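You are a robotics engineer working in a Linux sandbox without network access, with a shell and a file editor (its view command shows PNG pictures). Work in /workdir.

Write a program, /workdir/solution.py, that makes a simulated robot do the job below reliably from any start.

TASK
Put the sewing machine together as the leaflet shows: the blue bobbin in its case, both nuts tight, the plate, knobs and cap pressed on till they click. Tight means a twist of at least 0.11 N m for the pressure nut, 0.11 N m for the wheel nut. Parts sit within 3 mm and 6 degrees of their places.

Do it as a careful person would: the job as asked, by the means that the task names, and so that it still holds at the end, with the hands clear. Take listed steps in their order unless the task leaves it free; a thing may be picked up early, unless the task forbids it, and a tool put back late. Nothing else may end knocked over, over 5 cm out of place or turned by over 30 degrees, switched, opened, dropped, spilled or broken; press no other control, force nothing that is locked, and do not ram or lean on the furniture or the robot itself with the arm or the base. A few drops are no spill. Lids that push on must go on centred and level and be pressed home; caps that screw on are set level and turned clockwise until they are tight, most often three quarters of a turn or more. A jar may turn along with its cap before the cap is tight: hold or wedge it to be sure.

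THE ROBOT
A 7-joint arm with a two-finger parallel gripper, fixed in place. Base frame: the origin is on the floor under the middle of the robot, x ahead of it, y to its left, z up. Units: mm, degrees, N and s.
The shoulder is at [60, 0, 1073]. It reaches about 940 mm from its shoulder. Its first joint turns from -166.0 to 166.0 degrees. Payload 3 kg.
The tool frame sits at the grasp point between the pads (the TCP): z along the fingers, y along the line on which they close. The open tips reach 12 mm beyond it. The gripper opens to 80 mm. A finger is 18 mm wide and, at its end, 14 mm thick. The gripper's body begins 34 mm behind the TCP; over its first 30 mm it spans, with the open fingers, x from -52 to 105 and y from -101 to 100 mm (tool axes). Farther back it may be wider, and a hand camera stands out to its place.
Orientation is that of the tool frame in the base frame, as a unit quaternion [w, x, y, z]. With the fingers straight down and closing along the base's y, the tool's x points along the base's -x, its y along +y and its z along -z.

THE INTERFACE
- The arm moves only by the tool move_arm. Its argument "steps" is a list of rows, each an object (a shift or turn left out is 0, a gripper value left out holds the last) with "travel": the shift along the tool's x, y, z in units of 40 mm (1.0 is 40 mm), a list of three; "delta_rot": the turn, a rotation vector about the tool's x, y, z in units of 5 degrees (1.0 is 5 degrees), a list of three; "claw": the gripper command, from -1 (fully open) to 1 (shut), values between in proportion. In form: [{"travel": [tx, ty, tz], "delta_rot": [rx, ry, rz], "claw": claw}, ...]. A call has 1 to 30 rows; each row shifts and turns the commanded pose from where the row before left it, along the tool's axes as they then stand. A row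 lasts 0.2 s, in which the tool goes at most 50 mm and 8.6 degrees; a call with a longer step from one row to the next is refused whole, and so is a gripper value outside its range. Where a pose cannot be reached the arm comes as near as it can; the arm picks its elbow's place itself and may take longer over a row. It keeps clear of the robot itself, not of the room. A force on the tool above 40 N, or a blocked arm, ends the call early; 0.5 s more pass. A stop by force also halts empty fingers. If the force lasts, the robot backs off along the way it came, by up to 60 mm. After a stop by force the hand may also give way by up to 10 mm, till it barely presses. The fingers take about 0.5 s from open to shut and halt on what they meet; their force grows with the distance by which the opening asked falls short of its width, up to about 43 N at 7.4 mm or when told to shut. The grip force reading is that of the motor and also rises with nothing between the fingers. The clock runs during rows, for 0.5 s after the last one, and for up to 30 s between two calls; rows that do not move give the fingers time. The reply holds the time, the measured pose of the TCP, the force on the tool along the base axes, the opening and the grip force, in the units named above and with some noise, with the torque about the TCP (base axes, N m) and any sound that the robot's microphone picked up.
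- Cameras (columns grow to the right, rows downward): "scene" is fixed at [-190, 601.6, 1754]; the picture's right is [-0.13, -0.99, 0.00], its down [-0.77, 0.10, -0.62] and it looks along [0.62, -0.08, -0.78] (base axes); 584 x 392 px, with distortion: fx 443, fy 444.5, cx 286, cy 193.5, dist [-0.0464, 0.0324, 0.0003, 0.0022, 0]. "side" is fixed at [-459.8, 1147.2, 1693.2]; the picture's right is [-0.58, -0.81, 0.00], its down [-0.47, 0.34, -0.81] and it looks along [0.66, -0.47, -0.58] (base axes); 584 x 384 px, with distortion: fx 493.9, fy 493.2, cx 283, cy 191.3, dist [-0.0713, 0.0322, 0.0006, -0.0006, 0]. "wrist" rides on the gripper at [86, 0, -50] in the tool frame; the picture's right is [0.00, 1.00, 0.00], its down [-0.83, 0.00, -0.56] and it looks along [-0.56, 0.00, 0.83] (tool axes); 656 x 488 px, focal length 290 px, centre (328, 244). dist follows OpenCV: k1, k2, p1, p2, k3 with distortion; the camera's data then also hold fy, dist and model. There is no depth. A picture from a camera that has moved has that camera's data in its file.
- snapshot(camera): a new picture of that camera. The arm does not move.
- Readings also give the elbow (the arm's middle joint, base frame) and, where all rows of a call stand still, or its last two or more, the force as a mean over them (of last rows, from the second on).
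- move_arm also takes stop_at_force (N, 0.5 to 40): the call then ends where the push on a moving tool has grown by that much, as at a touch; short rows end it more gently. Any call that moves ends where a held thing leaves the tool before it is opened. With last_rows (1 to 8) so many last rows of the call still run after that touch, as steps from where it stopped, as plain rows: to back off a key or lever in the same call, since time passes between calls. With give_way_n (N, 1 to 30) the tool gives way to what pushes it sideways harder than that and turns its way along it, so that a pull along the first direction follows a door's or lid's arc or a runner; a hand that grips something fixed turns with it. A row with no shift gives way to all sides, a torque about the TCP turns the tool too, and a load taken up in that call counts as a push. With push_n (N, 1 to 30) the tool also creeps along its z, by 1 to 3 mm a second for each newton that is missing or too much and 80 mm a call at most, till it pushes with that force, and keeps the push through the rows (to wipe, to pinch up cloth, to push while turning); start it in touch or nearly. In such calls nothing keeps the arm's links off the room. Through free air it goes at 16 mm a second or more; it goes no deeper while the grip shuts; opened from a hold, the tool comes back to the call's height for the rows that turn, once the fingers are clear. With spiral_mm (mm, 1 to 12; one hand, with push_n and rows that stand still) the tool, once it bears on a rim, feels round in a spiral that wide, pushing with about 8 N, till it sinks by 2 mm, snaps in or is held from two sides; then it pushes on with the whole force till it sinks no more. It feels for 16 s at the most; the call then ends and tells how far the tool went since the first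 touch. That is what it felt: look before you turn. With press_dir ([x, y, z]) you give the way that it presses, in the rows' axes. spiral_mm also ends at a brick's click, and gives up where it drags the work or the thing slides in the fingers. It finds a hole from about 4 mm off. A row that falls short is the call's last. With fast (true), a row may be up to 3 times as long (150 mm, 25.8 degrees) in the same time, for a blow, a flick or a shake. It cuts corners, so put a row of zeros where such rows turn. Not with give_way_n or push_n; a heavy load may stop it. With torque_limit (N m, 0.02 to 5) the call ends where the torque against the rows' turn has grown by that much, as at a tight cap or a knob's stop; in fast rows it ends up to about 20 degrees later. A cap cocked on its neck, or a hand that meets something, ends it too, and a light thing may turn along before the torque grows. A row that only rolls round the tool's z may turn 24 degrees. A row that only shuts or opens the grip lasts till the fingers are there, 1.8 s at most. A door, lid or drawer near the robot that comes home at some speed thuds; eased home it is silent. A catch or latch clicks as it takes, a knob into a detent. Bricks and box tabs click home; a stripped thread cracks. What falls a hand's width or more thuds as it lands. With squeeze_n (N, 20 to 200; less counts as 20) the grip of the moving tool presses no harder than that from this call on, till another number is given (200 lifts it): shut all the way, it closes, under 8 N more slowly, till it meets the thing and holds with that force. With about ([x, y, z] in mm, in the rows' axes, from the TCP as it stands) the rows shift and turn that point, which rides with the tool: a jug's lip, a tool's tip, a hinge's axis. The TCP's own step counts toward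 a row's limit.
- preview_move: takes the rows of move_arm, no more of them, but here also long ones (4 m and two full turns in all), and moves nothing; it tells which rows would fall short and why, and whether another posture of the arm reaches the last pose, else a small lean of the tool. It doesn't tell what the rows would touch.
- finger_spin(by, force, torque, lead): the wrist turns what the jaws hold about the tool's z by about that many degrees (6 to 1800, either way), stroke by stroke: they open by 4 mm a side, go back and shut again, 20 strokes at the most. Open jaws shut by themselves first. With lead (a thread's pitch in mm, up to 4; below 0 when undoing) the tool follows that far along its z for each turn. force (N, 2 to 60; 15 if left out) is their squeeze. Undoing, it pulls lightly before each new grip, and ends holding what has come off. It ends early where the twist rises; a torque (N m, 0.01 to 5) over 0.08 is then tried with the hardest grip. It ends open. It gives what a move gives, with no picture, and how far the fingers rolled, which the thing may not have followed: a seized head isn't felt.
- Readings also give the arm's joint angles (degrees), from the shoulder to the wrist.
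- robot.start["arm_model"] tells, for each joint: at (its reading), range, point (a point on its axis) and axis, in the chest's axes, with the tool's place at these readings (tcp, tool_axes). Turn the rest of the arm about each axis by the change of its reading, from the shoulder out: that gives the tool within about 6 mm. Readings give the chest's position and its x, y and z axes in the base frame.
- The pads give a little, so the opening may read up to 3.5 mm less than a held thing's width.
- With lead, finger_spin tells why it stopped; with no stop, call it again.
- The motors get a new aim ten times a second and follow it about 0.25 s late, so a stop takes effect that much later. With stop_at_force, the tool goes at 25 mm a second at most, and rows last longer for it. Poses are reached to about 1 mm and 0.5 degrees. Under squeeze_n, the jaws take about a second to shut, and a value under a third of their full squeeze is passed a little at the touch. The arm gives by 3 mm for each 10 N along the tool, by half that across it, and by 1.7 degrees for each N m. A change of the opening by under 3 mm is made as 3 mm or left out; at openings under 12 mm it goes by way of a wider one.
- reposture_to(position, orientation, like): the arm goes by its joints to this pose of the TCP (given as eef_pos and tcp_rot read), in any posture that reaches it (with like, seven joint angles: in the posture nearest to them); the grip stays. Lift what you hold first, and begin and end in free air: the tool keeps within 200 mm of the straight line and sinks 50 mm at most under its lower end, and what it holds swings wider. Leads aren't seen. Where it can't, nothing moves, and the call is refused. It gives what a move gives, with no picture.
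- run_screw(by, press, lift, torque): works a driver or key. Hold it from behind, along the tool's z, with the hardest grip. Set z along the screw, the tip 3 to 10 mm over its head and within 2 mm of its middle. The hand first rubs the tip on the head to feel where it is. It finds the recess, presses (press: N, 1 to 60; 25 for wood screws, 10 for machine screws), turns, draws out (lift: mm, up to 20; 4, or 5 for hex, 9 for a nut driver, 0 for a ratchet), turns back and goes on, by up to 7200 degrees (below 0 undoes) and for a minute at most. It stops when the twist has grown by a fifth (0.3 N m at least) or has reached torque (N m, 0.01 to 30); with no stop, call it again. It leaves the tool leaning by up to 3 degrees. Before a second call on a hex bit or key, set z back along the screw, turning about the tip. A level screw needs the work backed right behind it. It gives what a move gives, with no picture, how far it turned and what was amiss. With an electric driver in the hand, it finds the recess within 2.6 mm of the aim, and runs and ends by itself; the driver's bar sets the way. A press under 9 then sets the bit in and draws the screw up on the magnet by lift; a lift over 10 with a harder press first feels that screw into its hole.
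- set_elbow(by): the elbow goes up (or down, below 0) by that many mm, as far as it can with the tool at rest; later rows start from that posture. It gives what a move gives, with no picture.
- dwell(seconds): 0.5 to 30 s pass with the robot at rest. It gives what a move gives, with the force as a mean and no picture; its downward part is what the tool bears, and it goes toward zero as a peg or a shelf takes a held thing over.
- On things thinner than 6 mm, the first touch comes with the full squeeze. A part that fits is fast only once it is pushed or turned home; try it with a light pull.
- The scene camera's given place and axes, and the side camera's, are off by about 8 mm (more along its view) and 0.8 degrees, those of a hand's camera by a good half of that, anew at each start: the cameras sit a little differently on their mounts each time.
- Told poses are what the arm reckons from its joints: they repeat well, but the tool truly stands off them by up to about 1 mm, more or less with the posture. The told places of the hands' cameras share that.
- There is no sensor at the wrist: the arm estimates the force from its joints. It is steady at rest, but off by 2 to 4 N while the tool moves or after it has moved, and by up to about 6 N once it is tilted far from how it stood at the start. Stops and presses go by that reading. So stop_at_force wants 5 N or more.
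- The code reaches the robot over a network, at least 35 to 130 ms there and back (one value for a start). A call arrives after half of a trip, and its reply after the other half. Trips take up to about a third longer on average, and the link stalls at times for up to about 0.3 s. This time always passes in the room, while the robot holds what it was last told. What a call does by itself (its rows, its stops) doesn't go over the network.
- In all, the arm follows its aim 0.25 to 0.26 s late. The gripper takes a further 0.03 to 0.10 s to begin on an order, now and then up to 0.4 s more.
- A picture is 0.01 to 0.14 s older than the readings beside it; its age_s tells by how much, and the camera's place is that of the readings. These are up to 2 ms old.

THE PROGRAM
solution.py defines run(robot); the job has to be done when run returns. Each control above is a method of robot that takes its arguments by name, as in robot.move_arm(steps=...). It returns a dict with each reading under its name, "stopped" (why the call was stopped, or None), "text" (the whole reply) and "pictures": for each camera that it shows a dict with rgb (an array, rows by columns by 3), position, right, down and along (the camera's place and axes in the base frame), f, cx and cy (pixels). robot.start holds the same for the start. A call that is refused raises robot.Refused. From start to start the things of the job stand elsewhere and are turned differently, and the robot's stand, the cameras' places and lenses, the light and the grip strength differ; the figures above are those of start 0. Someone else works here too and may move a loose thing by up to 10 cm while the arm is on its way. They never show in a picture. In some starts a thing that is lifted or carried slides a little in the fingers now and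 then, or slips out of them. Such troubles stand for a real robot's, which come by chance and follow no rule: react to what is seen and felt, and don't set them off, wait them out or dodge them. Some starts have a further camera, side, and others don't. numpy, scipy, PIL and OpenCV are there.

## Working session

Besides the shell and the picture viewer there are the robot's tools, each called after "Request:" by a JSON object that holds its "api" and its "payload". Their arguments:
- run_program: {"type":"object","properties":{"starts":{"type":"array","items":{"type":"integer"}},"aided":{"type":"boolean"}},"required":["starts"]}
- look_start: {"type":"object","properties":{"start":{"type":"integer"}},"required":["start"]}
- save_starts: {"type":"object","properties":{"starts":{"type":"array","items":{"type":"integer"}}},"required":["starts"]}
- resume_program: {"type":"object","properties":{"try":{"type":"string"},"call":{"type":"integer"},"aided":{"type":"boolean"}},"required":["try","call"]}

Start 0 reads:
time: 0.0
eef_pos: [96.6, 387.1, 1140.3]
tcp_rot: [0.0, 0.0, 1.0, 0.0]
ft_force: [0.0, 0.0, 0.0]
ft_torque: [0.0, 0.0, 0.0]
grip_width: 80.0
gripper_force: 0.3
joint angles: [74.3, -31.0, 8.7, 138.5, 4.7, 72.3, 80.3]
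elbow: [23.2, -86.0, 1386.1]
chest position: [0.1, 0.2, 1073.0]
chest axes: [[1.0, 0.0, 0.0], [0.0, 1.0, 0.0], [0.0, 0.0, 1.0]]
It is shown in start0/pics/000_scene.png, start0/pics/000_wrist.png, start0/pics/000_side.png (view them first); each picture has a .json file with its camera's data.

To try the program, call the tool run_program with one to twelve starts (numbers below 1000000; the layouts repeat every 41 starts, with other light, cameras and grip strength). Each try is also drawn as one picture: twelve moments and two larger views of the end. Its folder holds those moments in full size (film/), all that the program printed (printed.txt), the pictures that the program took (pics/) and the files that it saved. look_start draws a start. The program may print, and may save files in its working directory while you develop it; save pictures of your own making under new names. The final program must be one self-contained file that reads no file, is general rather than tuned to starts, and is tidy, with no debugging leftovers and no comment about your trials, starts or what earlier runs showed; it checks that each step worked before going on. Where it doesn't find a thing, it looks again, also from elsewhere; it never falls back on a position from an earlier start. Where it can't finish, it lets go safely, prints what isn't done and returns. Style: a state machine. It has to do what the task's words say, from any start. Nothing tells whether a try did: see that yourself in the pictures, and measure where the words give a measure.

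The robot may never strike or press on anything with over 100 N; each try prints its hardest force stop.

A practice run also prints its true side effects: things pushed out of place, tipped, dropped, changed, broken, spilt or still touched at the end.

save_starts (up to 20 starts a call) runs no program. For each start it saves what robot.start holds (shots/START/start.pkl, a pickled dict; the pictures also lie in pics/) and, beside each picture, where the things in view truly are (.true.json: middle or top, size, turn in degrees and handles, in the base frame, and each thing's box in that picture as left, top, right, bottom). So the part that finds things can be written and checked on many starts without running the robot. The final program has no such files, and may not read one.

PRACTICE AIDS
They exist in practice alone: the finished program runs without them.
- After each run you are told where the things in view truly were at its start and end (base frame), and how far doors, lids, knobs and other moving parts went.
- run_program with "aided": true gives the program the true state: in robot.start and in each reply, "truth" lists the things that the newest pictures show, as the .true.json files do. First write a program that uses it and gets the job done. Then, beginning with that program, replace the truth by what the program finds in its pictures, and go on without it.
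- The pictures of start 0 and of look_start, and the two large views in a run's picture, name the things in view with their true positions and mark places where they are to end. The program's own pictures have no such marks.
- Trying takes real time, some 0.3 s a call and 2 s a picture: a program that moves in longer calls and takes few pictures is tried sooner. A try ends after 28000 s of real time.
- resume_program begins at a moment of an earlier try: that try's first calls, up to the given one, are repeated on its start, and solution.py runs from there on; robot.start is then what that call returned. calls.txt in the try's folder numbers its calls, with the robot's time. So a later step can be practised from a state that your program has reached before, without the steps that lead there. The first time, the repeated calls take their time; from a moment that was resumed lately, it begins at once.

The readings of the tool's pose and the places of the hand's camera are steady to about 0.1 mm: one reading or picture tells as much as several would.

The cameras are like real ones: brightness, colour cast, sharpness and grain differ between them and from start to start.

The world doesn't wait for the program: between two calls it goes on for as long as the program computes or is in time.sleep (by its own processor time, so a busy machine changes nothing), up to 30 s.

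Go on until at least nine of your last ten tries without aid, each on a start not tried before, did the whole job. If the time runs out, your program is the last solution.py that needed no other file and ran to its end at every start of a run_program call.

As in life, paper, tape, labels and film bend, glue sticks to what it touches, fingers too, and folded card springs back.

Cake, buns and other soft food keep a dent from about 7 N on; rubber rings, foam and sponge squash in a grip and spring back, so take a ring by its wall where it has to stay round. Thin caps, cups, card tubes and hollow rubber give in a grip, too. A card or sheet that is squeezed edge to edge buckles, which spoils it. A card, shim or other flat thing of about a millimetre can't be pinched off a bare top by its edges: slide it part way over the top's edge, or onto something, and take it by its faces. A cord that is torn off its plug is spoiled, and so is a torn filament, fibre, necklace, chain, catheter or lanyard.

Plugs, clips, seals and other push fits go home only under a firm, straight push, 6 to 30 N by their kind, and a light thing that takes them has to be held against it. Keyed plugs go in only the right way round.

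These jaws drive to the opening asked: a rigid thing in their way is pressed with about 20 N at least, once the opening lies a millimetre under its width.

```bash
cd /workdir; ls -laR . | head -50; for f in start0/pics/*.json; do echo $f; cat $f; echo; done; nproc; free -g; python3 --version
```

```text
.:
total 16
drwxr-xr-x  4 agent agent 4096 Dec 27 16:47 .
drwxr-xr-x 22 root  root  4096 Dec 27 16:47 ..
drwxr-xr-x  2 agent agent 4096 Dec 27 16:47 pics
drwxr-xr-x  3 agent agent 4096 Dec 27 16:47 start0

./pics:
total 8
drwxr-xr-x 2 agent agent 4096 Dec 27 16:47 .
drwxr-xr-x 4 agent agent 4096 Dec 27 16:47 ..

./start0:
total 12
drwxr-xr-x 3 agent agent 4096 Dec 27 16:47 .
drwxr-xr-x 4 agent agent 4096 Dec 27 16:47 ..
drwxr-xr-x 2 agent agent 4096 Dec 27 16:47 pics

./start0/pics:
total 1228
drwxr-xr-x 2 agent agent   4096 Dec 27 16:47 .
drwxr-xr-x 3 agent agent   4096 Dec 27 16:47 ..
-rw-r--r-- 1 agent agent    274 Jan  1  1970 000_scene.json
-rw-r--r-- 1 agent agent 376399 Jan  1  1970 000_scene.png
-rw-r--r-- 1 agent agent    277 Jan  1  1970 000_side.json
-rw-r--r-- 1 agent agent 334386 Jan  1  1970 000_side.png
-rw-r--r-- 1 agent agent    192 Jan  1  1970 000_wrist.json
-rw-r--r-- 1 agent agent 523149 Jan  1  1970 000_wrist.png
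start0/pics/000_scene.json
{"position": [-190.0, 601.6, 1754.0], "right": [-0.13, -0.9915, 0.0], "down": [-0.7742, 0.1015, -0.6247], "along": [0.6194, -0.0812, -0.7808], "f": 443.0, "cx": 286.0, "cy": 193.5, "fy": 444.5, "dist": [-0.0464, 0.0324, 0.0003, 0.0022, 0], "model": "radial", "age_s": 0.098}
start0/pics/000_side.json
{"position": [-459.8, 1147.2, 1693.2], "right": [-0.5795, -0.815, 0.0], "down": [-0.4724, 0.3359, -0.8149], "along": [0.6641, -0.4722, -0.5796], "f": 493.9, "cx": 283.0, "cy": 191.3, "fy": 493.2, "dist": [-0.0713, 0.0322, 0.0006, -0.0006, 0], "model": "radial", "age_s": 0.106}
start0/pics/000_wrist.json
{"position": [9.6, 387.1, 1190.9], "right": [-0.0004, 1.0, 0.0013], "down": [0.8275, -0.0004, 0.5615], "along": [0.5615, 0.0013, -0.8275], "f": 290.1, "cx": 328.0, "cy": 244.0, "age_s": 0.087}
2
               total        used        free      shared  buff/cache   available
Mem:               3           0           3           0           0           3
Swap:              0           0           0
Python 3.13.15
```

View /workdir/start0/pics/000_scene.png

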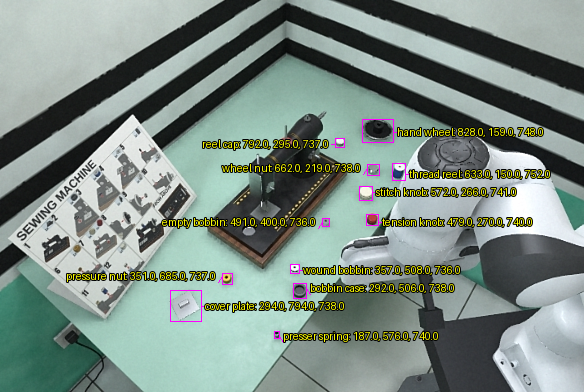

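View /workdir/start0/pics/000_wrist.png

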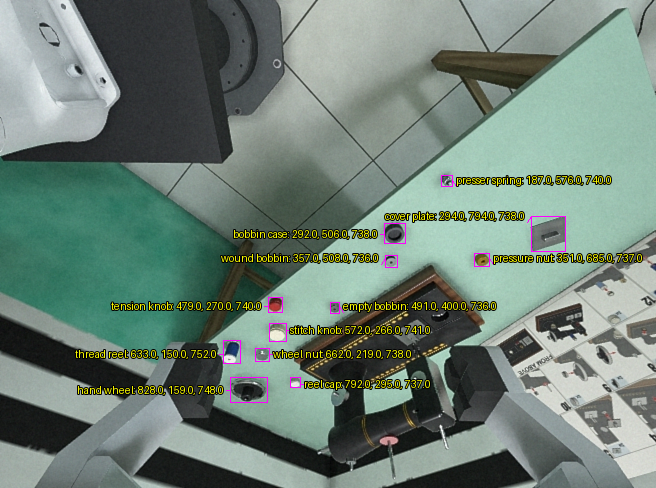

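View /workdir/start0/pics/000_side.png

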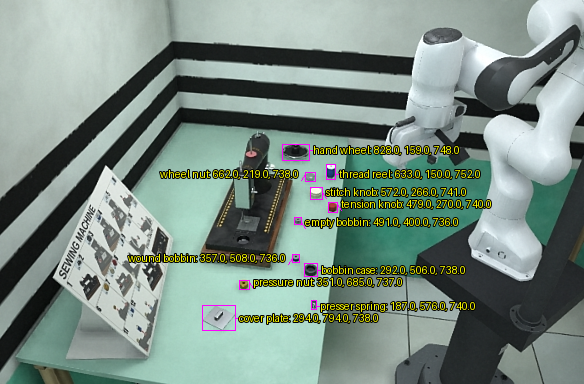

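Request:
{"api": "save_starts", "payload": {"starts": [0,1,2,3,4,5,6,7,8,9,10,11,12,13,14,15,16,17,18,19]}}

```text
shots/0: start.pkl, pics/000_scene.true.json, pics/000_wrist.true.json, pics/000_side.true.json
shots/1: start.pkl, pics/000_scene.true.json, pics/000_wrist.true.json, pics/000_side.true.json
shots/2: start.pkl, pics/000_scene.true.json, pics/000_wrist.true.json, pics/000_side.true.json
shots/3: start.pkl, pics/000_scene.true.json, pics/000_wrist.true.json, pics/000_side.true.json
shots/4: start.pkl, pics/000_scene.true.json, pics/000_wrist.true.json, pics/000_side.true.json
shots/5: start.pkl, pics/000_scene.true.json, pics/000_wrist.true.json, pics/000_side.true.json
shots/6: start.pkl, pics/000_scene.true.json, pics/000_wrist.true.json, pics/000_side.true.json
shots/7: start.pkl, pics/000_scene.true.json, pics/000_wrist.true.json, pics/000_side.true.json
shots/8: start.pkl, pics/000_scene.true.json, pics/000_wrist.true.json, pics/000_side.true.json
shots/9: start.pkl, pics/000_scene.true.json, pics/000_wrist.true.json, pics/000_side.true.json
shots/10: start.pkl, pics/000_scene.true.json, pics/000_wrist.true.json, pics/000_side.true.json
shots/11: start.pkl, pics/000_scene.true.json, pics/000_wrist.true.json, pics/000_side.true.json
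shots/12: start.pkl, pics/000_scene.true.json, pics/000_wrist.true.json, pics/000_side.true.json
shots/13: start.pkl, pics/000_scene.true.json, pics/000_wrist.true.json, pics/000_side.true.json
shots/14: start.pkl, pics/000_scene.true.json, pics/000_wrist.true.json, pics/000_side.true.json
shots/15: start.pkl, pics/000_scene.true.json, pics/000_wrist.true.json, pics/000_side.true.json
shots/16: start.pkl, pics/000_scene.true.json, pics/000_wrist.true.json, pics/000_side.true.json
shots/17: start.pkl, pics/000_scene.true.json, pics/000_wrist.true.json, pics/000_side.true.json
shots/18: start.pkl, pics/000_scene.true.json, pics/000_wrist.true.json, pics/000_side.true.json
shots/19: start.pkl, pics/000_scene.true.json, pics/000_wrist.true.json, pics/000_side.true.json
```

```bash
cd /workdir; ls -R shots/0; cat shots/0/pics/000_scene.true.json; echo; python3 -c "
import pickle
d=pickle.load(open('shots/0/start.pkl','rb'))
for k,v in d.items():
    if k=='pictures':
        for c,p in v.items():
            print(c,{a:(b.shape if a=='rgb' else b) for a,b in p.items()})
    else: print(k,':',v)
"; pip list 2>/dev/null
```

```text
shots/0:
pics
start.pkl

shots/0/pics:
000_scene.json
000_scene.png
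000_scene.true.json
000_side.json
000_side.png
000_side.true.json
000_wrist.json
000_wrist.png
000_wrist.true.json
{"time_s": 0.0, "things": [{"name": "bobbin case", "centre": [292.0, 506.0, 738.0], "size": [35.0, 35.0, 16.0], "yaw": 52.0, "tilt": 0, "foot_top_z": [730.0, 746.0], "box": [293, 283, 306, 298]}, {"name": "wound bobbin", "centre": [357.0, 508.0, 736.0], "size": [21.0, 21.0, 12.0], "yaw": 32.0, "tilt": 0, "foot_top_z": [730.0, 741.0], "box": [290, 264, 299, 273]}, {"name": "presser spring", "centre": [187.0, 576.0, 740.0], "size": [13.0, 13.0, 20.0], "yaw": 41.0, "tilt": 0, "foot_top_z": [730.0, 750.0], "box": [274, 331, 279, 338]}, {"name": "hand wheel", "centre": [828.0, 159.0, 748.0], "size": [104.0, 104.0, 36.0], "yaw": -29.0, "tilt": 0, "foot_top_z": [730.0, 766.0], "box": [362, 119, 393, 142]}, {"name": "thread reel", "centre": [633.0, 150.0, 752.0], "size": [31.0, 31.0, 44.0], "yaw": 4.0, "tilt": 0, "foot_top_z": [730.0, 774.0], "box": [392, 163, 405, 180]}, {"name": "empty bobbin", "centre": [491.0, 400.0, 736.0], "size": [21.0, 21.0, 12.0], "yaw": -78.0, "tilt": 0, "foot_top_z": [730.0, 741.0], "box": [322, 218, 329, 226]}, {"name": "cover plate", "centre": [294.0, 794.0, 738.0], "size": [60.0, 56.0, 16.0], "yaw": 25.0, "tilt": 0, "foot_top_z": [730.0, 746.0], "box": [170, 290, 201, 321]}, {"name": "pressure nut", "centre": [351.0, 685.0, 737.0], "size": [23.0, 23.0, 14.0], "yaw": -92.0, "tilt": 0, "foot_top_z": [730.0, 744.0], "box": [222, 273, 232, 284]}, {"name": "tension knob", "centre": [479.0, 270.0, 740.0], "size": [28.0, 28.0, 20.0], "yaw": -180.0, "tilt": 0, "foot_top_z": [730.0, 750.0], "box": [366, 214, 378, 225]}, {"name": "stitch knob", "centre": [572.0, 266.0, 741.0], "size": [38.0, 38.0, 22.0], "yaw": 140.0, "tilt": 0, "foot_top_z": [730.0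, 752.0], "box": [359, 186, 372, 200]}, {"name": "wheel nut", "centre": [662.0, 219.0, 738.0], "size": [32.0, 32.0, 17.0], "yaw": -129.0, "tilt": 0, "foot_top_z": [730.0, 747.0], "box": [367, 164, 379, 175]}, {"name": "reel cap", "centre": [792.0, 295.0, 737.0], "size": [26.0, 26.0, 15.0], "yaw": -56.0, "tilt": 0, "foot_top_z": [730.0, 745.0], "box": [335, 138, 344, 147]}]}
stopped : None
text : time: 0.0
eef_pos: [96.6, 387.1, 1140.3]
tcp_rot: [0.0, 0.0, 1.0, 0.0]
ft_force: [0.0, 0.0, 0.0]
ft_torque: [0.0, 0.0, 0.0]
grip_width: 80.0
gripper_force: 0.3
joint angles: [74.3, -31.0, 8.7, 138.5, 4.7, 72.3, 80.3]
elbow: [23.2, -86.0, 1386.1]
chest position: [0.1, 0.2, 1073.0]
chest axes: [[1.0, 0.0, 0.0], [0.0, 1.0, 0.0], [0.0, 0.0, 1.0]]
time : 0.0
eef_pos : [96.6, 387.1, 1140.3]
tcp_rot : [0.0, 0.0, 1.0, 0.0]
ft_force : [0.0, 0.0, 0.0]
ft_torque : [0.0, 0.0, 0.0]
grip_width : 80.0
gripper_force : 0.3
joint angles : [74.3, -31.0, 8.7, 138.5, 4.7, 72.3, 80.3]
elbow : [23.2, -86.0, 1386.1]
chest position : [0.1, 0.2, 1073.0]
chest axes : [[1.0, 0.0, 0.0], [0.0, 1.0, 0.0], [0.0, 0.0, 1.0]]
scene {'position': array([-190. ,  601.6, 1754. ]), 'right': array([-0.13  , -0.9915,  0.    ]), 'down': array([-0.7742,  0.1015, -0.6247]), 'along': array([ 0.6194, -0.0812, -0.7808]), 'f': 443.0, 'cx': 286.0, 'cy': 193.5, 'fy': 444.5, 'dist': array([-0.0464,  0.0324,  0.0003,  0.0022,  0.    ]), 'model': 'radial', 'age_s': 0.098, 'rgb': (392, 584, 3)}
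wrist {'position': array([   9.6,  387.1, 1190.9]), 'right': array([-4.0e-04,  1.0e+00,  1.3e-03]), 'down': array([ 8.275e-01, -4.000e-04,  5.615e-01]), 'along': array([ 0.5615,  0.0013, -0.8275]), 'f': 290.1, 'cx': 328.0, 'cy': 244.0, 'age_s': 0.087, 'rgb': (488, 656, 3)}
side {'position': array([-459.8, 1147.2, 1693.2]), 'right': array([-0.5795, -0.815 ,  0.    ]), 'down': array([-0.4724,  0.3359, -0.8149]), 'along': array([ 0.6641, -0.4722, -0.5796]), 'f': 493.9, 'cx': 283.0, 'cy': 191.3, 'fy': 493.2, 'dist': array([-0.0713,  0.0322,  0.0006, -0.0006,  0.    ]), 'model': 'radial', 'age_s': 0.106, 'rgb': (384, 584, 3)}
arm_model : {'at': [74.28, -31.02, 8.71, 138.52, 4.71, 72.25, 80.31], 'range': [[-164.0, 164.0], [-99.0, 99.0], [-164.0, 164.0], [6.0, 174.0], [-164.0, 164.0], [-33.0, 179.0], [-209.0, 119.0]], 'point': [[60.0, 0.0, 0.0], [60.0, 0.0, 0.0], [15.9, -156.7, 270.8], [22.8, -86.1, 312.8], [81.8, 300.3, 274.2], [81.8, 300.3, 274.2], [96.6, 387.1, 167.2]], 'axis': [[0.0, 0.0, 1.0], [-0.9626, 0.2709, 0.0], [-0.1396, -0.496, 0.857], [-0.9867, 0.1429, -0.078], [0.1601, 0.9389, -0.3046], [-0.9858, 0.1681, 0.0001], [-0.0001, 0.0002, -1.0]], 'slides': [False, False, False, False, False, False, False], 'tcp': [96.6, 387.1, 67.2], 'tool_axes': [[-1.0, -0.0002, 0.0001], [-0.0002, 1.0, 0.0002], [-0.0001, 0.0002, -1.0]]}
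```

```bash
cd /workdir; python3 -c "
import pickle,json,numpy as np
for s in range(20):
    d=pickle.load(open(f'shots/{s}/start.pkl','rb'))
    print(s,d['eef_pos'],d['tcp_rot'],d['chest position'],d['joint angles'],list(d['pictures']), d['arm_model']['point'][0], d['pictures']['wrist']['f'], d['pictures']['wrist']['rgb'].shape)
    t={}
    for c in d['pictures']:
        for th in json.load(open(f'shots/{s}/pics/000_{c}.true.json'))['things']:
            t[th['name']]=th
    for n in sorted(t): print('    ',n,t[n]['centre'],t[n]['size'],t[n]['yaw'],t[n]['tilt'],t[n]['foot_top_z'], [k for k in t[n] if k not in ('name','centre','size','yaw','tilt','foot_top_z','box')])
" | head -150
python3 -c "
from PIL import Image
for c in ['scene','wrist']:
    ims=[Image.open(f'/workdir/shots/{s}/pics/000_{c}.png') for s in range(12)]
    W=max(i.size[0] for i in ims);H=max(i.size[1] for i in ims)
    M=Image.new('RGB',(W*3,H*4))
    for k,i in enumerate(ims): M.paste(i,((k%3)*W,(k//3)*H))
    M.save(f'/tmp/m_{c}.png')
"
```

```text
0 [96.6, 387.1, 1140.3] [0.0, 0.0, 1.0, 0.0] [0.1, 0.2, 1073.0] [74.3, -31.0, 8.7, 138.5, 4.7, 72.3, 80.3] ['scene', 'wrist', 'side'] [60.0, 0.0, 0.0] 290.1 (488, 656, 3)
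     bobbin case [292.0, 506.0, 738.0] [35.0, 35.0, 16.0] 52.0 0 [730.0, 746.0] []
     cover plate [294.0, 794.0, 738.0] [60.0, 56.0, 16.0] 25.0 0 [730.0, 746.0] []
     empty bobbin [491.0, 400.0, 736.0] [21.0, 21.0, 12.0] -78.0 0 [730.0, 741.0] []
     hand wheel [828.0, 159.0, 748.0] [104.0, 104.0, 36.0] -29.0 0 [730.0, 766.0] []
     presser spring [187.0, 576.0, 740.0] [13.0, 13.0, 20.0] 41.0 0 [730.0, 750.0] []
     pressure nut [351.0, 685.0, 737.0] [23.0, 23.0, 14.0] -92.0 0 [730.0, 744.0] []
     reel cap [792.0, 295.0, 737.0] [26.0, 26.0, 15.0] -56.0 0 [730.0, 745.0] []
     stitch knob [572.0, 266.0, 741.0] [38.0, 38.0, 22.0] 140.0 0 [730.0, 752.0] []
     tension knob [479.0, 270.0, 740.0] [28.0, 28.0, 20.0] -180.0 0 [730.0, 750.0] []
     thread reel [633.0, 150.0, 752.0] [31.0, 31.0, 44.0] 4.0 0 [730.0, 774.0] []
     wheel nut [662.0, 219.0, 738.0] [32.0, 32.0, 17.0] -129.0 0 [730.0, 747.0] []
     wound bobbin [357.0, 508.0, 736.0] [21.0, 21.0, 12.0] 32.0 0 [730.0, 741.0] []
1 [511.8, -13.9, 1238.7] [0.0, 0.0, 1.0, 0.0] [-0.0, 0.1, 1073.1] [-0.6, -19.2, -0.9, 114.4, -0.3, 84.7, -1.5] ['scene', 'wrist', 'side'] [60.0, 0.0, 0.0] 290.1 (488, 656, 3)
     bobbin case [345.0, 381.0, 738.0] [35.0, 35.0, 16.0] -127.0 0 [730.0, 746.0] []
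     cover plate [232.0, 629.0, 738.0] [60.0, 56.0, 16.0] 53.0 0 [730.0, 746.0] []
     empty bobbin [268.0, 467.0, 736.0] [21.0, 21.0, 12.0] 41.0 0 [730.0, 741.0] []
     hand wheel [843.0, 118.0, 748.0] [104.0, 104.0, 36.0] -38.0 0 [730.0, 766.0] []
     presser spring [278.0, 668.0, 740.0] [13.0, 13.0, 20.0] 91.0 0 [730.0, 750.0] []
     pressure nut [225.0, 718.0, 737.0] [23.0, 23.0, 14.0] 31.0 0 [730.0, 744.0] []
     reel cap [802.0, 253.0, 737.0] [26.0, 26.0, 15.0] 154.0 0 [730.0, 745.0] []
     stitch knob [405.0, 226.0, 741.0] [38.0, 38.0, 22.0] 99.0 0 [730.0, 752.0] []
     tension knob [578.0, 168.0, 740.0] [28.0, 28.0, 20.0] -57.0 0 [730.0, 750.0] []
     thread reel [650.0, -33.0, 752.0] [31.0, 31.0, 44.0] 141.0 0 [730.0, 774.0] []
     wheel nut [670.0, 94.0, 738.0] [32.0, 32.0, 17.0] 120.0 0 [730.0, 747.0] []
     wound bobbin [370.0, 590.0, 736.0] [21.0, 21.0, 12.0] 156.0 0 [730.0, 741.0] []
2 [91.4, 387.0, 1234.6] [0.0, 0.0, 1.0, 0.001] [-0.0, 0.2, 1073.0] [71.1, -31.1, 10.6, 124.5, 5.5, 86.1, 79.9] ['scene', 'wrist', 'side'] [60.0, 0.0, 0.0] 290.1 (488, 656, 3)
     bobbin case [285.0, 640.0, 738.0] [35.0, 35.0, 16.0] 154.0 0 [730.0, 746.0] []
     cover plate [103.0, 664.0, 738.0] [60.0, 56.0, 16.0] 140.0 0 [730.0, 746.0] []
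     empty bobbin [252.0, 584.0, 736.0] [21.0, 21.0, 12.0] -144.0 0 [730.0, 741.0] []
     hand wheel [659.0, 158.0, 748.0] [104.0, 104.0, 36.0] -47.0 0 [730.0, 766.0] []
     presser spring [338.0, 437.0, 740.0] [13.0, 13.0, 20.0] -29.0 0 [730.0, 750.0] []
     pressure nut [304.0, 512.0, 737.0] [23.0, 23.0, 14.0] -162.0 0 [730.0, 744.0] []
     reel cap [754.0, 374.0, 737.0] [26.0, 26.0, 15.0] -147.0 0 [730.0, 745.0] []
     stitch knob [342.0, 349.0, 741.0] [38.0, 38.0, 22.0] 45.0 0 [730.0, 752.0] []
     tension knob [200.0, 564.0, 740.0] [28.0, 28.0, 20.0] -69.0 0 [730.0, 750.0] []
     thread reel [396.0, 390.0, 752.0] [31.0, 31.0, 44.0] 70.0 0 [730.0, 774.0] []
     wheel nut [515.0, 275.0, 738.0] [32.0, 32.0, 17.0] -87.0 0 [730.0, 747.0] []
     wound bobbin [125.0, 578.0, 736.0] [21.0, 21.0, 12.0] 34.0 0 [730.0, 741.0] []
3 [529.9, 160.5, 1136.1] [0.0, 0.0, 1.0, 0.0] [0.1, -0.1, 1072.9] [18.3, -11.2, 0.5, 121.5, 0.1, 69.7, 18.8] ['scene', 'wrist', 'side'] [60.0, 0.0, 0.0] 290.1 (488, 656, 3)
     bobbin case [244.0, 542.0, 738.0] [35.0, 35.0, 16.0] 1.0 0 [730.0, 746.0] []
     cover plate [89.0, 780.0, 738.0] [60.0, 56.0, 16.0] -163.0 0 [730.0, 746.0] []
     empty bobbin [190.0, 568.0, 736.0] [21.0, 21.0, 12.0] 99.0 0 [730.0, 741.0] []
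     hand wheel [746.0, 434.0, 748.0] [104.0, 104.0, 36.0] 172.0 0 [730.0, 766.0] []
     presser spring [365.0, 404.0, 740.0] [13.0, 13.0, 20.0] -1.0 0 [730.0, 750.0] []
     pressure nut [210.0, 773.0, 737.0] [23.0, 23.0, 14.0] -165.0 0 [730.0, 744.0] []
     reel cap [426.0, 397.0, 737.0] [26.0, 26.0, 15.0] 86.0 0 [730.0, 745.0] []
     stitch knob [290.0, 477.0, 741.0] [38.0, 38.0, 22.0] 7.0 0 [730.0, 752.0] []
     tension knob [518.0, 364.0, 740.0] [28.0, 28.0, 20.0] -97.0 0 [730.0, 750.0] []
     thread reel [132.0, 601.0, 752.0] [31.0, 31.0, 44.0] -80.0 0 [730.0, 774.0] []
     wheel nut [498.0, 253.0, 738.0] [32.0, 32.0, 17.0] 147.0 0 [730.0, 747.0] []
     wound bobbin [252.0, 834.0, 736.0] [21.0, 21.0, 12.0] -106.0 0 [730.0, 741.0] []
4 [170.6, 382.2, 1143.6] [0.0, -0.001, 1.0, 0.0] [-0.2, 0.0, 1073.2] [71.4, -29.0, 2.1, 136.7, 1.1, 72.3, 72.9] ['scene', 'wrist', 'side'] [60.0, 0.0, 0.0] 290.1 (488, 656, 3)
     bobbin case [361.0, 628.0, 738.0] [35.0, 35.0, 16.0] -174.0 0 [730.0, 746.0] []
     cover plate [179.0, 601.0, 738.0] [60.0, 56.0, 16.0] 44.0 0 [730.0, 746.0] []
     empty bobbin [234.0, 390.0, 736.0] [21.0, 21.0, 12.0] -113.0 0 [730.0, 741.0] []
     hand wheel [798.0, 69.0, 748.0] [104.0, 104.0, 36.0] 139.0 0 [730.0, 766.0] []
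     presser spring [318.0, 361.0, 740.0] [13.0, 13.0, 20.0] -171.0 0 [730.0, 750.0] []
     pressure nut [228.0, 521.0, 737.0] [23.0, 23.0, 14.0] -88.0 0 [730.0, 744.0] []
     reel cap [671.0, 180.0, 737.0] [26.0, 26.0, 15.0] 51.0 0 [730.0, 745.0] []
     stitch knob [413.0, 318.0, 741.0] [38.0, 38.0, 22.0] 11.0 0 [730.0, 752.0] []
     tension knob [525.0, 146.0, 740.0] [28.0, 28.0, 20.0] -56.0 0 [730.0, 750.0] []
     thread reel [452.0, 225.0, 752.0] [31.0, 31.0, 44.0] -82.0 0 [730.0, 774.0] []
     wheel nut [776.0, 390.0, 738.0] [32.0, 32.0, 17.0] 99.0 0 [730.0, 747.0] []
     wound bobbin [318.0, 764.0, 736.0] [21.0, 21.0, 12.0] -93.0 0 [730.0, 741.0] []
5 [366.9, 108.1, 1161.6] [0.0, 0.0, 1.0, 0.0] [-0.0, 0.1, 1073.1] [19.6, -43.0, -0.2, 143.9, -0.1, 79.1, 19.5] ['scene', 'wrist', 'side'] [60.0, 0.0, 0.0] 290.1 (488, 656, 3)
     bobbin case [278.0, 824.0, 738.0] [35.0, 35.0, 16.0] -41.0 0 [730.0, 746.0] []
     cover plate [249.0, 665.0, 738.0] [60.0, 56.0, 16.0] 20.0 0 [730.0, 746.0] []
     empty bobbin [334.0, 749.0, 736.0] [21.0, 21.0, 12.0] 77.0 0 [730.0, 741.0] []
     hand wheel [843.0, 374.0, 748.0] [104.0, 104.0, 36.0] -39.0 0 [730.0, 766.0] []
     presser spring [212.0, 591.0, 740.0] [13.0, 13.0, 20.0] -161.0 0 [730.0, 750.0] []
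     pressure nut [345.0, 700.0, 737.0] [23.0, 23.0, 14.0] -145.0 0 [730.0, 744.0] []
     reel cap [723.0, 348.0, 737.0] [26.0, 26.0, 15.0] -108.0 0 [730.0, 745.0] []
     stitch knob [451.0, 400.0, 741.0] [38.0, 38.0, 22.0] 158.0 0 [730.0, 752.0] []
     tension knob [381.0, 501.0, 740.0] [28.0, 28.0, 20.0] 171.0 0 [730.0, 750.0] []
     thread reel [371.0, 428.0, 752.0] [31.0, 31.0, 44.0] 46.0 0 [730.0, 774.0] []
     wheel nut [648.0, 222.0, 738.0] [32.0, 32.0, 17.0] 107.0 0 [730.0, 747.0] []
     wound bobbin [264.0, 535.0, 736.0] [21.0, 21.0, 12.0] 56.0 0 [730.0, 741.0] []
6 [224.0, 332.8, 1206.2] [0.0, 0.0, 1.0, 0.001] [0.1, -0.1, 1073.0] [79.7, -35.0, -11.9, 131.4, -6.8, 83.0, 70.7] ['scene', 'wrist', 'side'] [60.0, 0.0, 0.0] 290.1 (488, 656, 3)
     bobbin case [223.0, 501.0, 738.0] [35.0, 35.0, 16.0] -30.0 0 [730.0, 746.0] []
     cover plate [222.0, 628.0, 738.0] [60.0, 56.0, 16.0] -101.0 0 [730.0, 746.0] []
     empty bobbin [112.0, 608.0, 736.0] [21.0, 21.0, 12.0] 75.0 0 [730.0, 741.0] []
     hand wheel [741.0, 302.0, 748.0] [104.0, 104.0, 36.0] -77.0 0 [730.0, 766.0] []
     presser spring [304.0, 797.0, 740.0] [13.0, 13.0, 20.0] -61.0 0 [730.0, 750.0] []
     pressure nut [310.0, 411.0, 737.0] [23.0, 23.0, 14.0] 18.0 0 [730.0, 744.0] []
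     reel cap [384.0, 262.0, 737.0] [26.0, 26.0, 15.0] 146.0 0 [730.0, 745.0] []
     stitch knob [454.0, 232.0, 741.0] [38.0, 38.0, 22.0] 103.0 0 [730.0, 752.0] []
     tension knob [218.0, 429.0, 740.0] [28.0, 28.0, 20.0] 125.0 0 [730.0, 750.0] []
     thread reel [700.0, 48.0, 752.0] [31.0, 31.0, 44.0] 82.0 0 [730.0, 774.0] []
     wheel nut [604.0, 194.0, 738.0] [32.0, 32.0, 17.0] 81.0 0 [730.0, 747.0] []
     wound bobbin [295.0, 476.0, 736.0] [21.0, 21.0, 12.0] -56.0 0 [730.0, 741.0] []
7 [510.1, -67.3, 1177.8] [0.0, 0.0, 1.0, 0.0] [-0.0, -0.1, 1073.1] [-6.6, -19.1, -1.7, 123.2, -0.6, 75.9, -8.0] ['scene', 'wrist', 'side'] [60.0, 0.0, 0.0] 290.1 (488, 656, 3)
     bobbin case [343.0, 330.0, 738.0] [35.0, 35.0, 16.0] -63.0 0 [730.0, 746.0] []
     cover plate [452.0, 313.0, 738.0] [60.0, 56.0, 16.0] 119.0 0 [730.0, 746.0] []
     empty bobbin [368.0, 618.0, 736.0] [21.0, 21.0, 12.0] 154.0 0 [730.0, 741.0] []
     hand wheel [777.0, 42.0, 748.0] [104.0, 104.0, 36.0] 52.0 0 [730.0, 766.0] []
     presser spring [397.0, 441.0, 740.0] [13.0, 13.0, 20.0] -57.0 0 [730.0, 750.0] []
     pressure nut [395.0, 377.0, 737.0] [23.0, 23.0, 14.0] 101.0 0 [730.0, 744.0] []
     reel cap [617.0, 191.0, 737.0] [26.0, 26.0, 15.0] -112.0 0 [730.0, 745.0] []
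     stitch knob [634.0, 111.0, 741.0] [38.0, 38.0, 22.0] 113.0 0 [730.0, 752.0] []
     tension knob [554.0, 245.0, 740.0] [28.0, 28.0, 20.0] 73.0 0 [730.0, 750.0] []
     thread reel [331.0, 400.0, 752.0] [31.0, 31.0, 44.0] -156.0 0 [730.0, 774.0] []
     wheel nut [818.0, 174.0, 738.0] [32.0, 32.0, 17.0] -153.0 0 [730.0, 747.0] []
     wound bobbin [316.0, 605.0, 736.0] [21.0, 21.0, 12.0] 152.0 0 [730.0, 741.0] []
8 [421.1, 220.9, 1183.1] [-0.003, 0.002, 1.0, -0.001] [-0.1, -0.0, 1073.1] [28.5, -24.5, 2.4, 127.2, 1.1, 77.6, 30.7] ['scene', 'wrist', 'side'] [60.0, 0.0, 0.0] 290.1 (488, 656, 3)
     bobbin case [410.0, 321.0, 738.0] [35.0, 35.0, 16.0] -12.0 0 [730.0, 746.0] []
     cover plate [241.0, 488.0, 738.0] [60.0, 56.0, 16.0] -120.0 0 [730.0, 746.0] []
     empty bobbin [252.0, 715.0, 736.0] [21.0, 21.0, 12.0] 113.0 0 [730.0, 741.0] []
     hand wheel [804.0, 131.0, 748.0] [104.0, 104.0, 36.0] 68.0 0 [730.0, 766.0] []
     presser spring [471.0, 184.0, 740.0] [13.0, 13.0, 20.0] -120.0 0 [730.0, 750.0] []
     pressure nut [288.0, 418.0, 737.0] [23.0, 23.0, 14.0] -126.0 0 [730.0, 744.0] []
     reel cap [675.0, 177.0, 737.0] [26.0, 26.0, 15.0] 129.0 0 [730.0, 745.0] []
     sewing machine [544.0, 410.0, 872.0] [410.0, 200.0, 284.0] -45.0 0 [730.0, 1014.0] []
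     stitch knob [577.0, 150.0, 741.0] [38.0, 38.0, 22.0] 107.0 0 [730.0, 752.0] []
     tension knob [614.0, 42.0, 740.0] [28.0, 28.0, 20.0] -99.0 0 [730.0, 750.0] []
     thread reel [450.0, 232.0, 752.0] [31.0, 31.0, 44.0] 179.0 0 [730.0, 774.0] []
     wheel nut [712.0, -49.0, 738.0] [32.0, 32.0, 17.0] -91.0 0 [730.0, 747.0] []
     wound bobbin [338.0, 621.0, 736.0] [21.0, 21.0, 12.0] -72.0 0 [730.0, 741.0] []
9 [451.5, 284.2, 1143.4] [0.0, 0.0, 1.0, 0.0] [-0.1, 0.1, 1073.0] [34.5, -13.5, 1.3, 122.9, 0.3, 70.7, 35.7] ['scene', 'wrist', 'side'] [60.0, 0.0, 0.0] 290.1 (488, 656, 3)
     bobbin case [583.0, 436.0, 738.0] [35.0, 35.0, 16.0] -144.0 0 [730.0, 746.0] []
     cover plate [697.0, 418.0, 738.0] [60.0, 56.0, 16.0] -95.0 0 [730.0, 746.0] []
     empty bobbin [824.0, 342.0, 736.0] [21.0, 21.0, 12.0] 3.0 0 [730.0, 741.0] []
     hand wheel [895.0, -282.0, 748.0] [104.0, 104.0, 36.0] 143.0 0 [730.0, 766.0] []
     presser spring [617.0, 110.0, 740.0] [13.0, 13.0, 20.0] 149.0 0 [730.0, 750.0] []
     pressure nut [594.0, -81.0, 737.0] [23.0, 23.0, 14.0] 94.0 0 [730.0, 744.0] []
     reel cap [658.0, -263.0, 737.0] [26.0, 26.0, 15.0] 87.0 0 [730.0, 745.0] []
     stitch knob [574.0, 175.0, 741.0] [38.0, 38.0, 22.0] 160.0 0 [730.0, 752.0] []
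     tension knob [637.0, 173.0, 740.0] [28.0, 28.0, 20.0] -43.0 0 [730.0, 750.0] []
     thread reel [560.0, -266.0, 752.0] [31.0, 31.0, 44.0] -130.0 0 [730.0, 774.0] []
     wheel nut [576.0, 64.0, 738.0] [32.0, 32.0, 17.0] 119.0 0 [730.0, 747.0] []
     wound bobbin [541.0, 256.0, 736.0] [21.0, 21.0, 12.0] -89.0 0 [730.0, 741.0] []
10 [386.6, 97.3, 1174.5] [0.0, 0.001, 1.0, 0.0] [-0.1, -0.1, 1073.1] [11.9, -40.0, 3.5, 140.1, 2.3, 79.9, 14.3] ['scene', 'wrist', 'side'] [60.0, 0.0, 0.0] 290.1 (488, 656, 3)
     bobbin case [214.0, 565.0, 738.0] [35.0, 35.0, 16.0] -5.0 0 [730.0, 746.0] []
     cover plate [393.0, 726.0, 738.0] [60.0, 56.0, 16.0] 126.0 0 [730.0, 746.0] []
     empty bobbin [278.0, 719.0, 736.0] [21.0, 21.0, 12.0] -143.0 0 [730.0, 741.0] []
     hand wheel [927.0, 189.0, 748.0] [104.0, 104.0, 36.0] 55.0 0 [730.0, 766.0] []
     presser spring [757.0, 263.0, 740.0] [13.0, 13.0, 20.0] -144.0 0 [730.0, 750.0] []
     pressure nut [358.0, 438.0, 737.0] [23.0, 23.0, 14.0] 54.0 0 [730.0, 744.0] []
     reel cap [622.0, 244.0, 737.0] [26.0, 26.0, 15.0] 130.0 0 [730.0, 745.0] []
     stitch knob [499.0, 377.0, 741.0] [38.0, 38.0, 22.0] 21.0 0 [730.0, 752.0] []
     tension knob [343.0, 616.0, 740.0] [28.0, 28.0, 20.0] -18.0 0 [730.0, 750.0] []
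     thread reel [410.0, 459.0, 752.0] [31.0, 31.0, 44.0] -112.0 0 [730.0, 774.0] []
     wheel nut [514.0, 268.0, 738.0] [32.0, 32.0, 17.0] -105.0 0 [730.0, 747.0] []
     wound bobbin [299.0, 497.0, 736.0] [21.0, 21.0, 12.0] -91.0 0 [730.0, 741.0] []
11 [186.7, 520.9, 1145.5] [0.0, 0.0, 1.0, 0.0] [0.0, 0.2, 1073.1] [76.4, -4.5, 0.0, 112.8, 0.0, 71.7, 76.4] ['scene', 'wrist', 'side'] [60.0, 0.0, 0.0] 290.1 (488, 656, 3)
     bobbin case [312.0, 675.0, 738.0] [35.0, 35.0, 16.0] 76.0 0 [730.0, 746.0] []
     cover plate [186.0, 509.0, 738.0] [60.0, 56.0, 16.0] 23.0 0 [730.0, 746.0] []
     empty bobbin [366.0, 635.0, 736.0] [21.0, 21.0, 12.0] -49.0 0 [730.0, 741.0] []
     hand wheel [802.0, 177.0, 748.0] [104.0, 104.0, 36.0] 43.0 0 [730.0, 766.0] []
     presser spring [330.0, 615.0, 740.0] [13.0, 13.0, 20.0] -98.0 0 [730.0, 750.0] []Exception ignored on flushing sys.stdout:
BrokenPipeError: [Errno 32] Broken pipe
```

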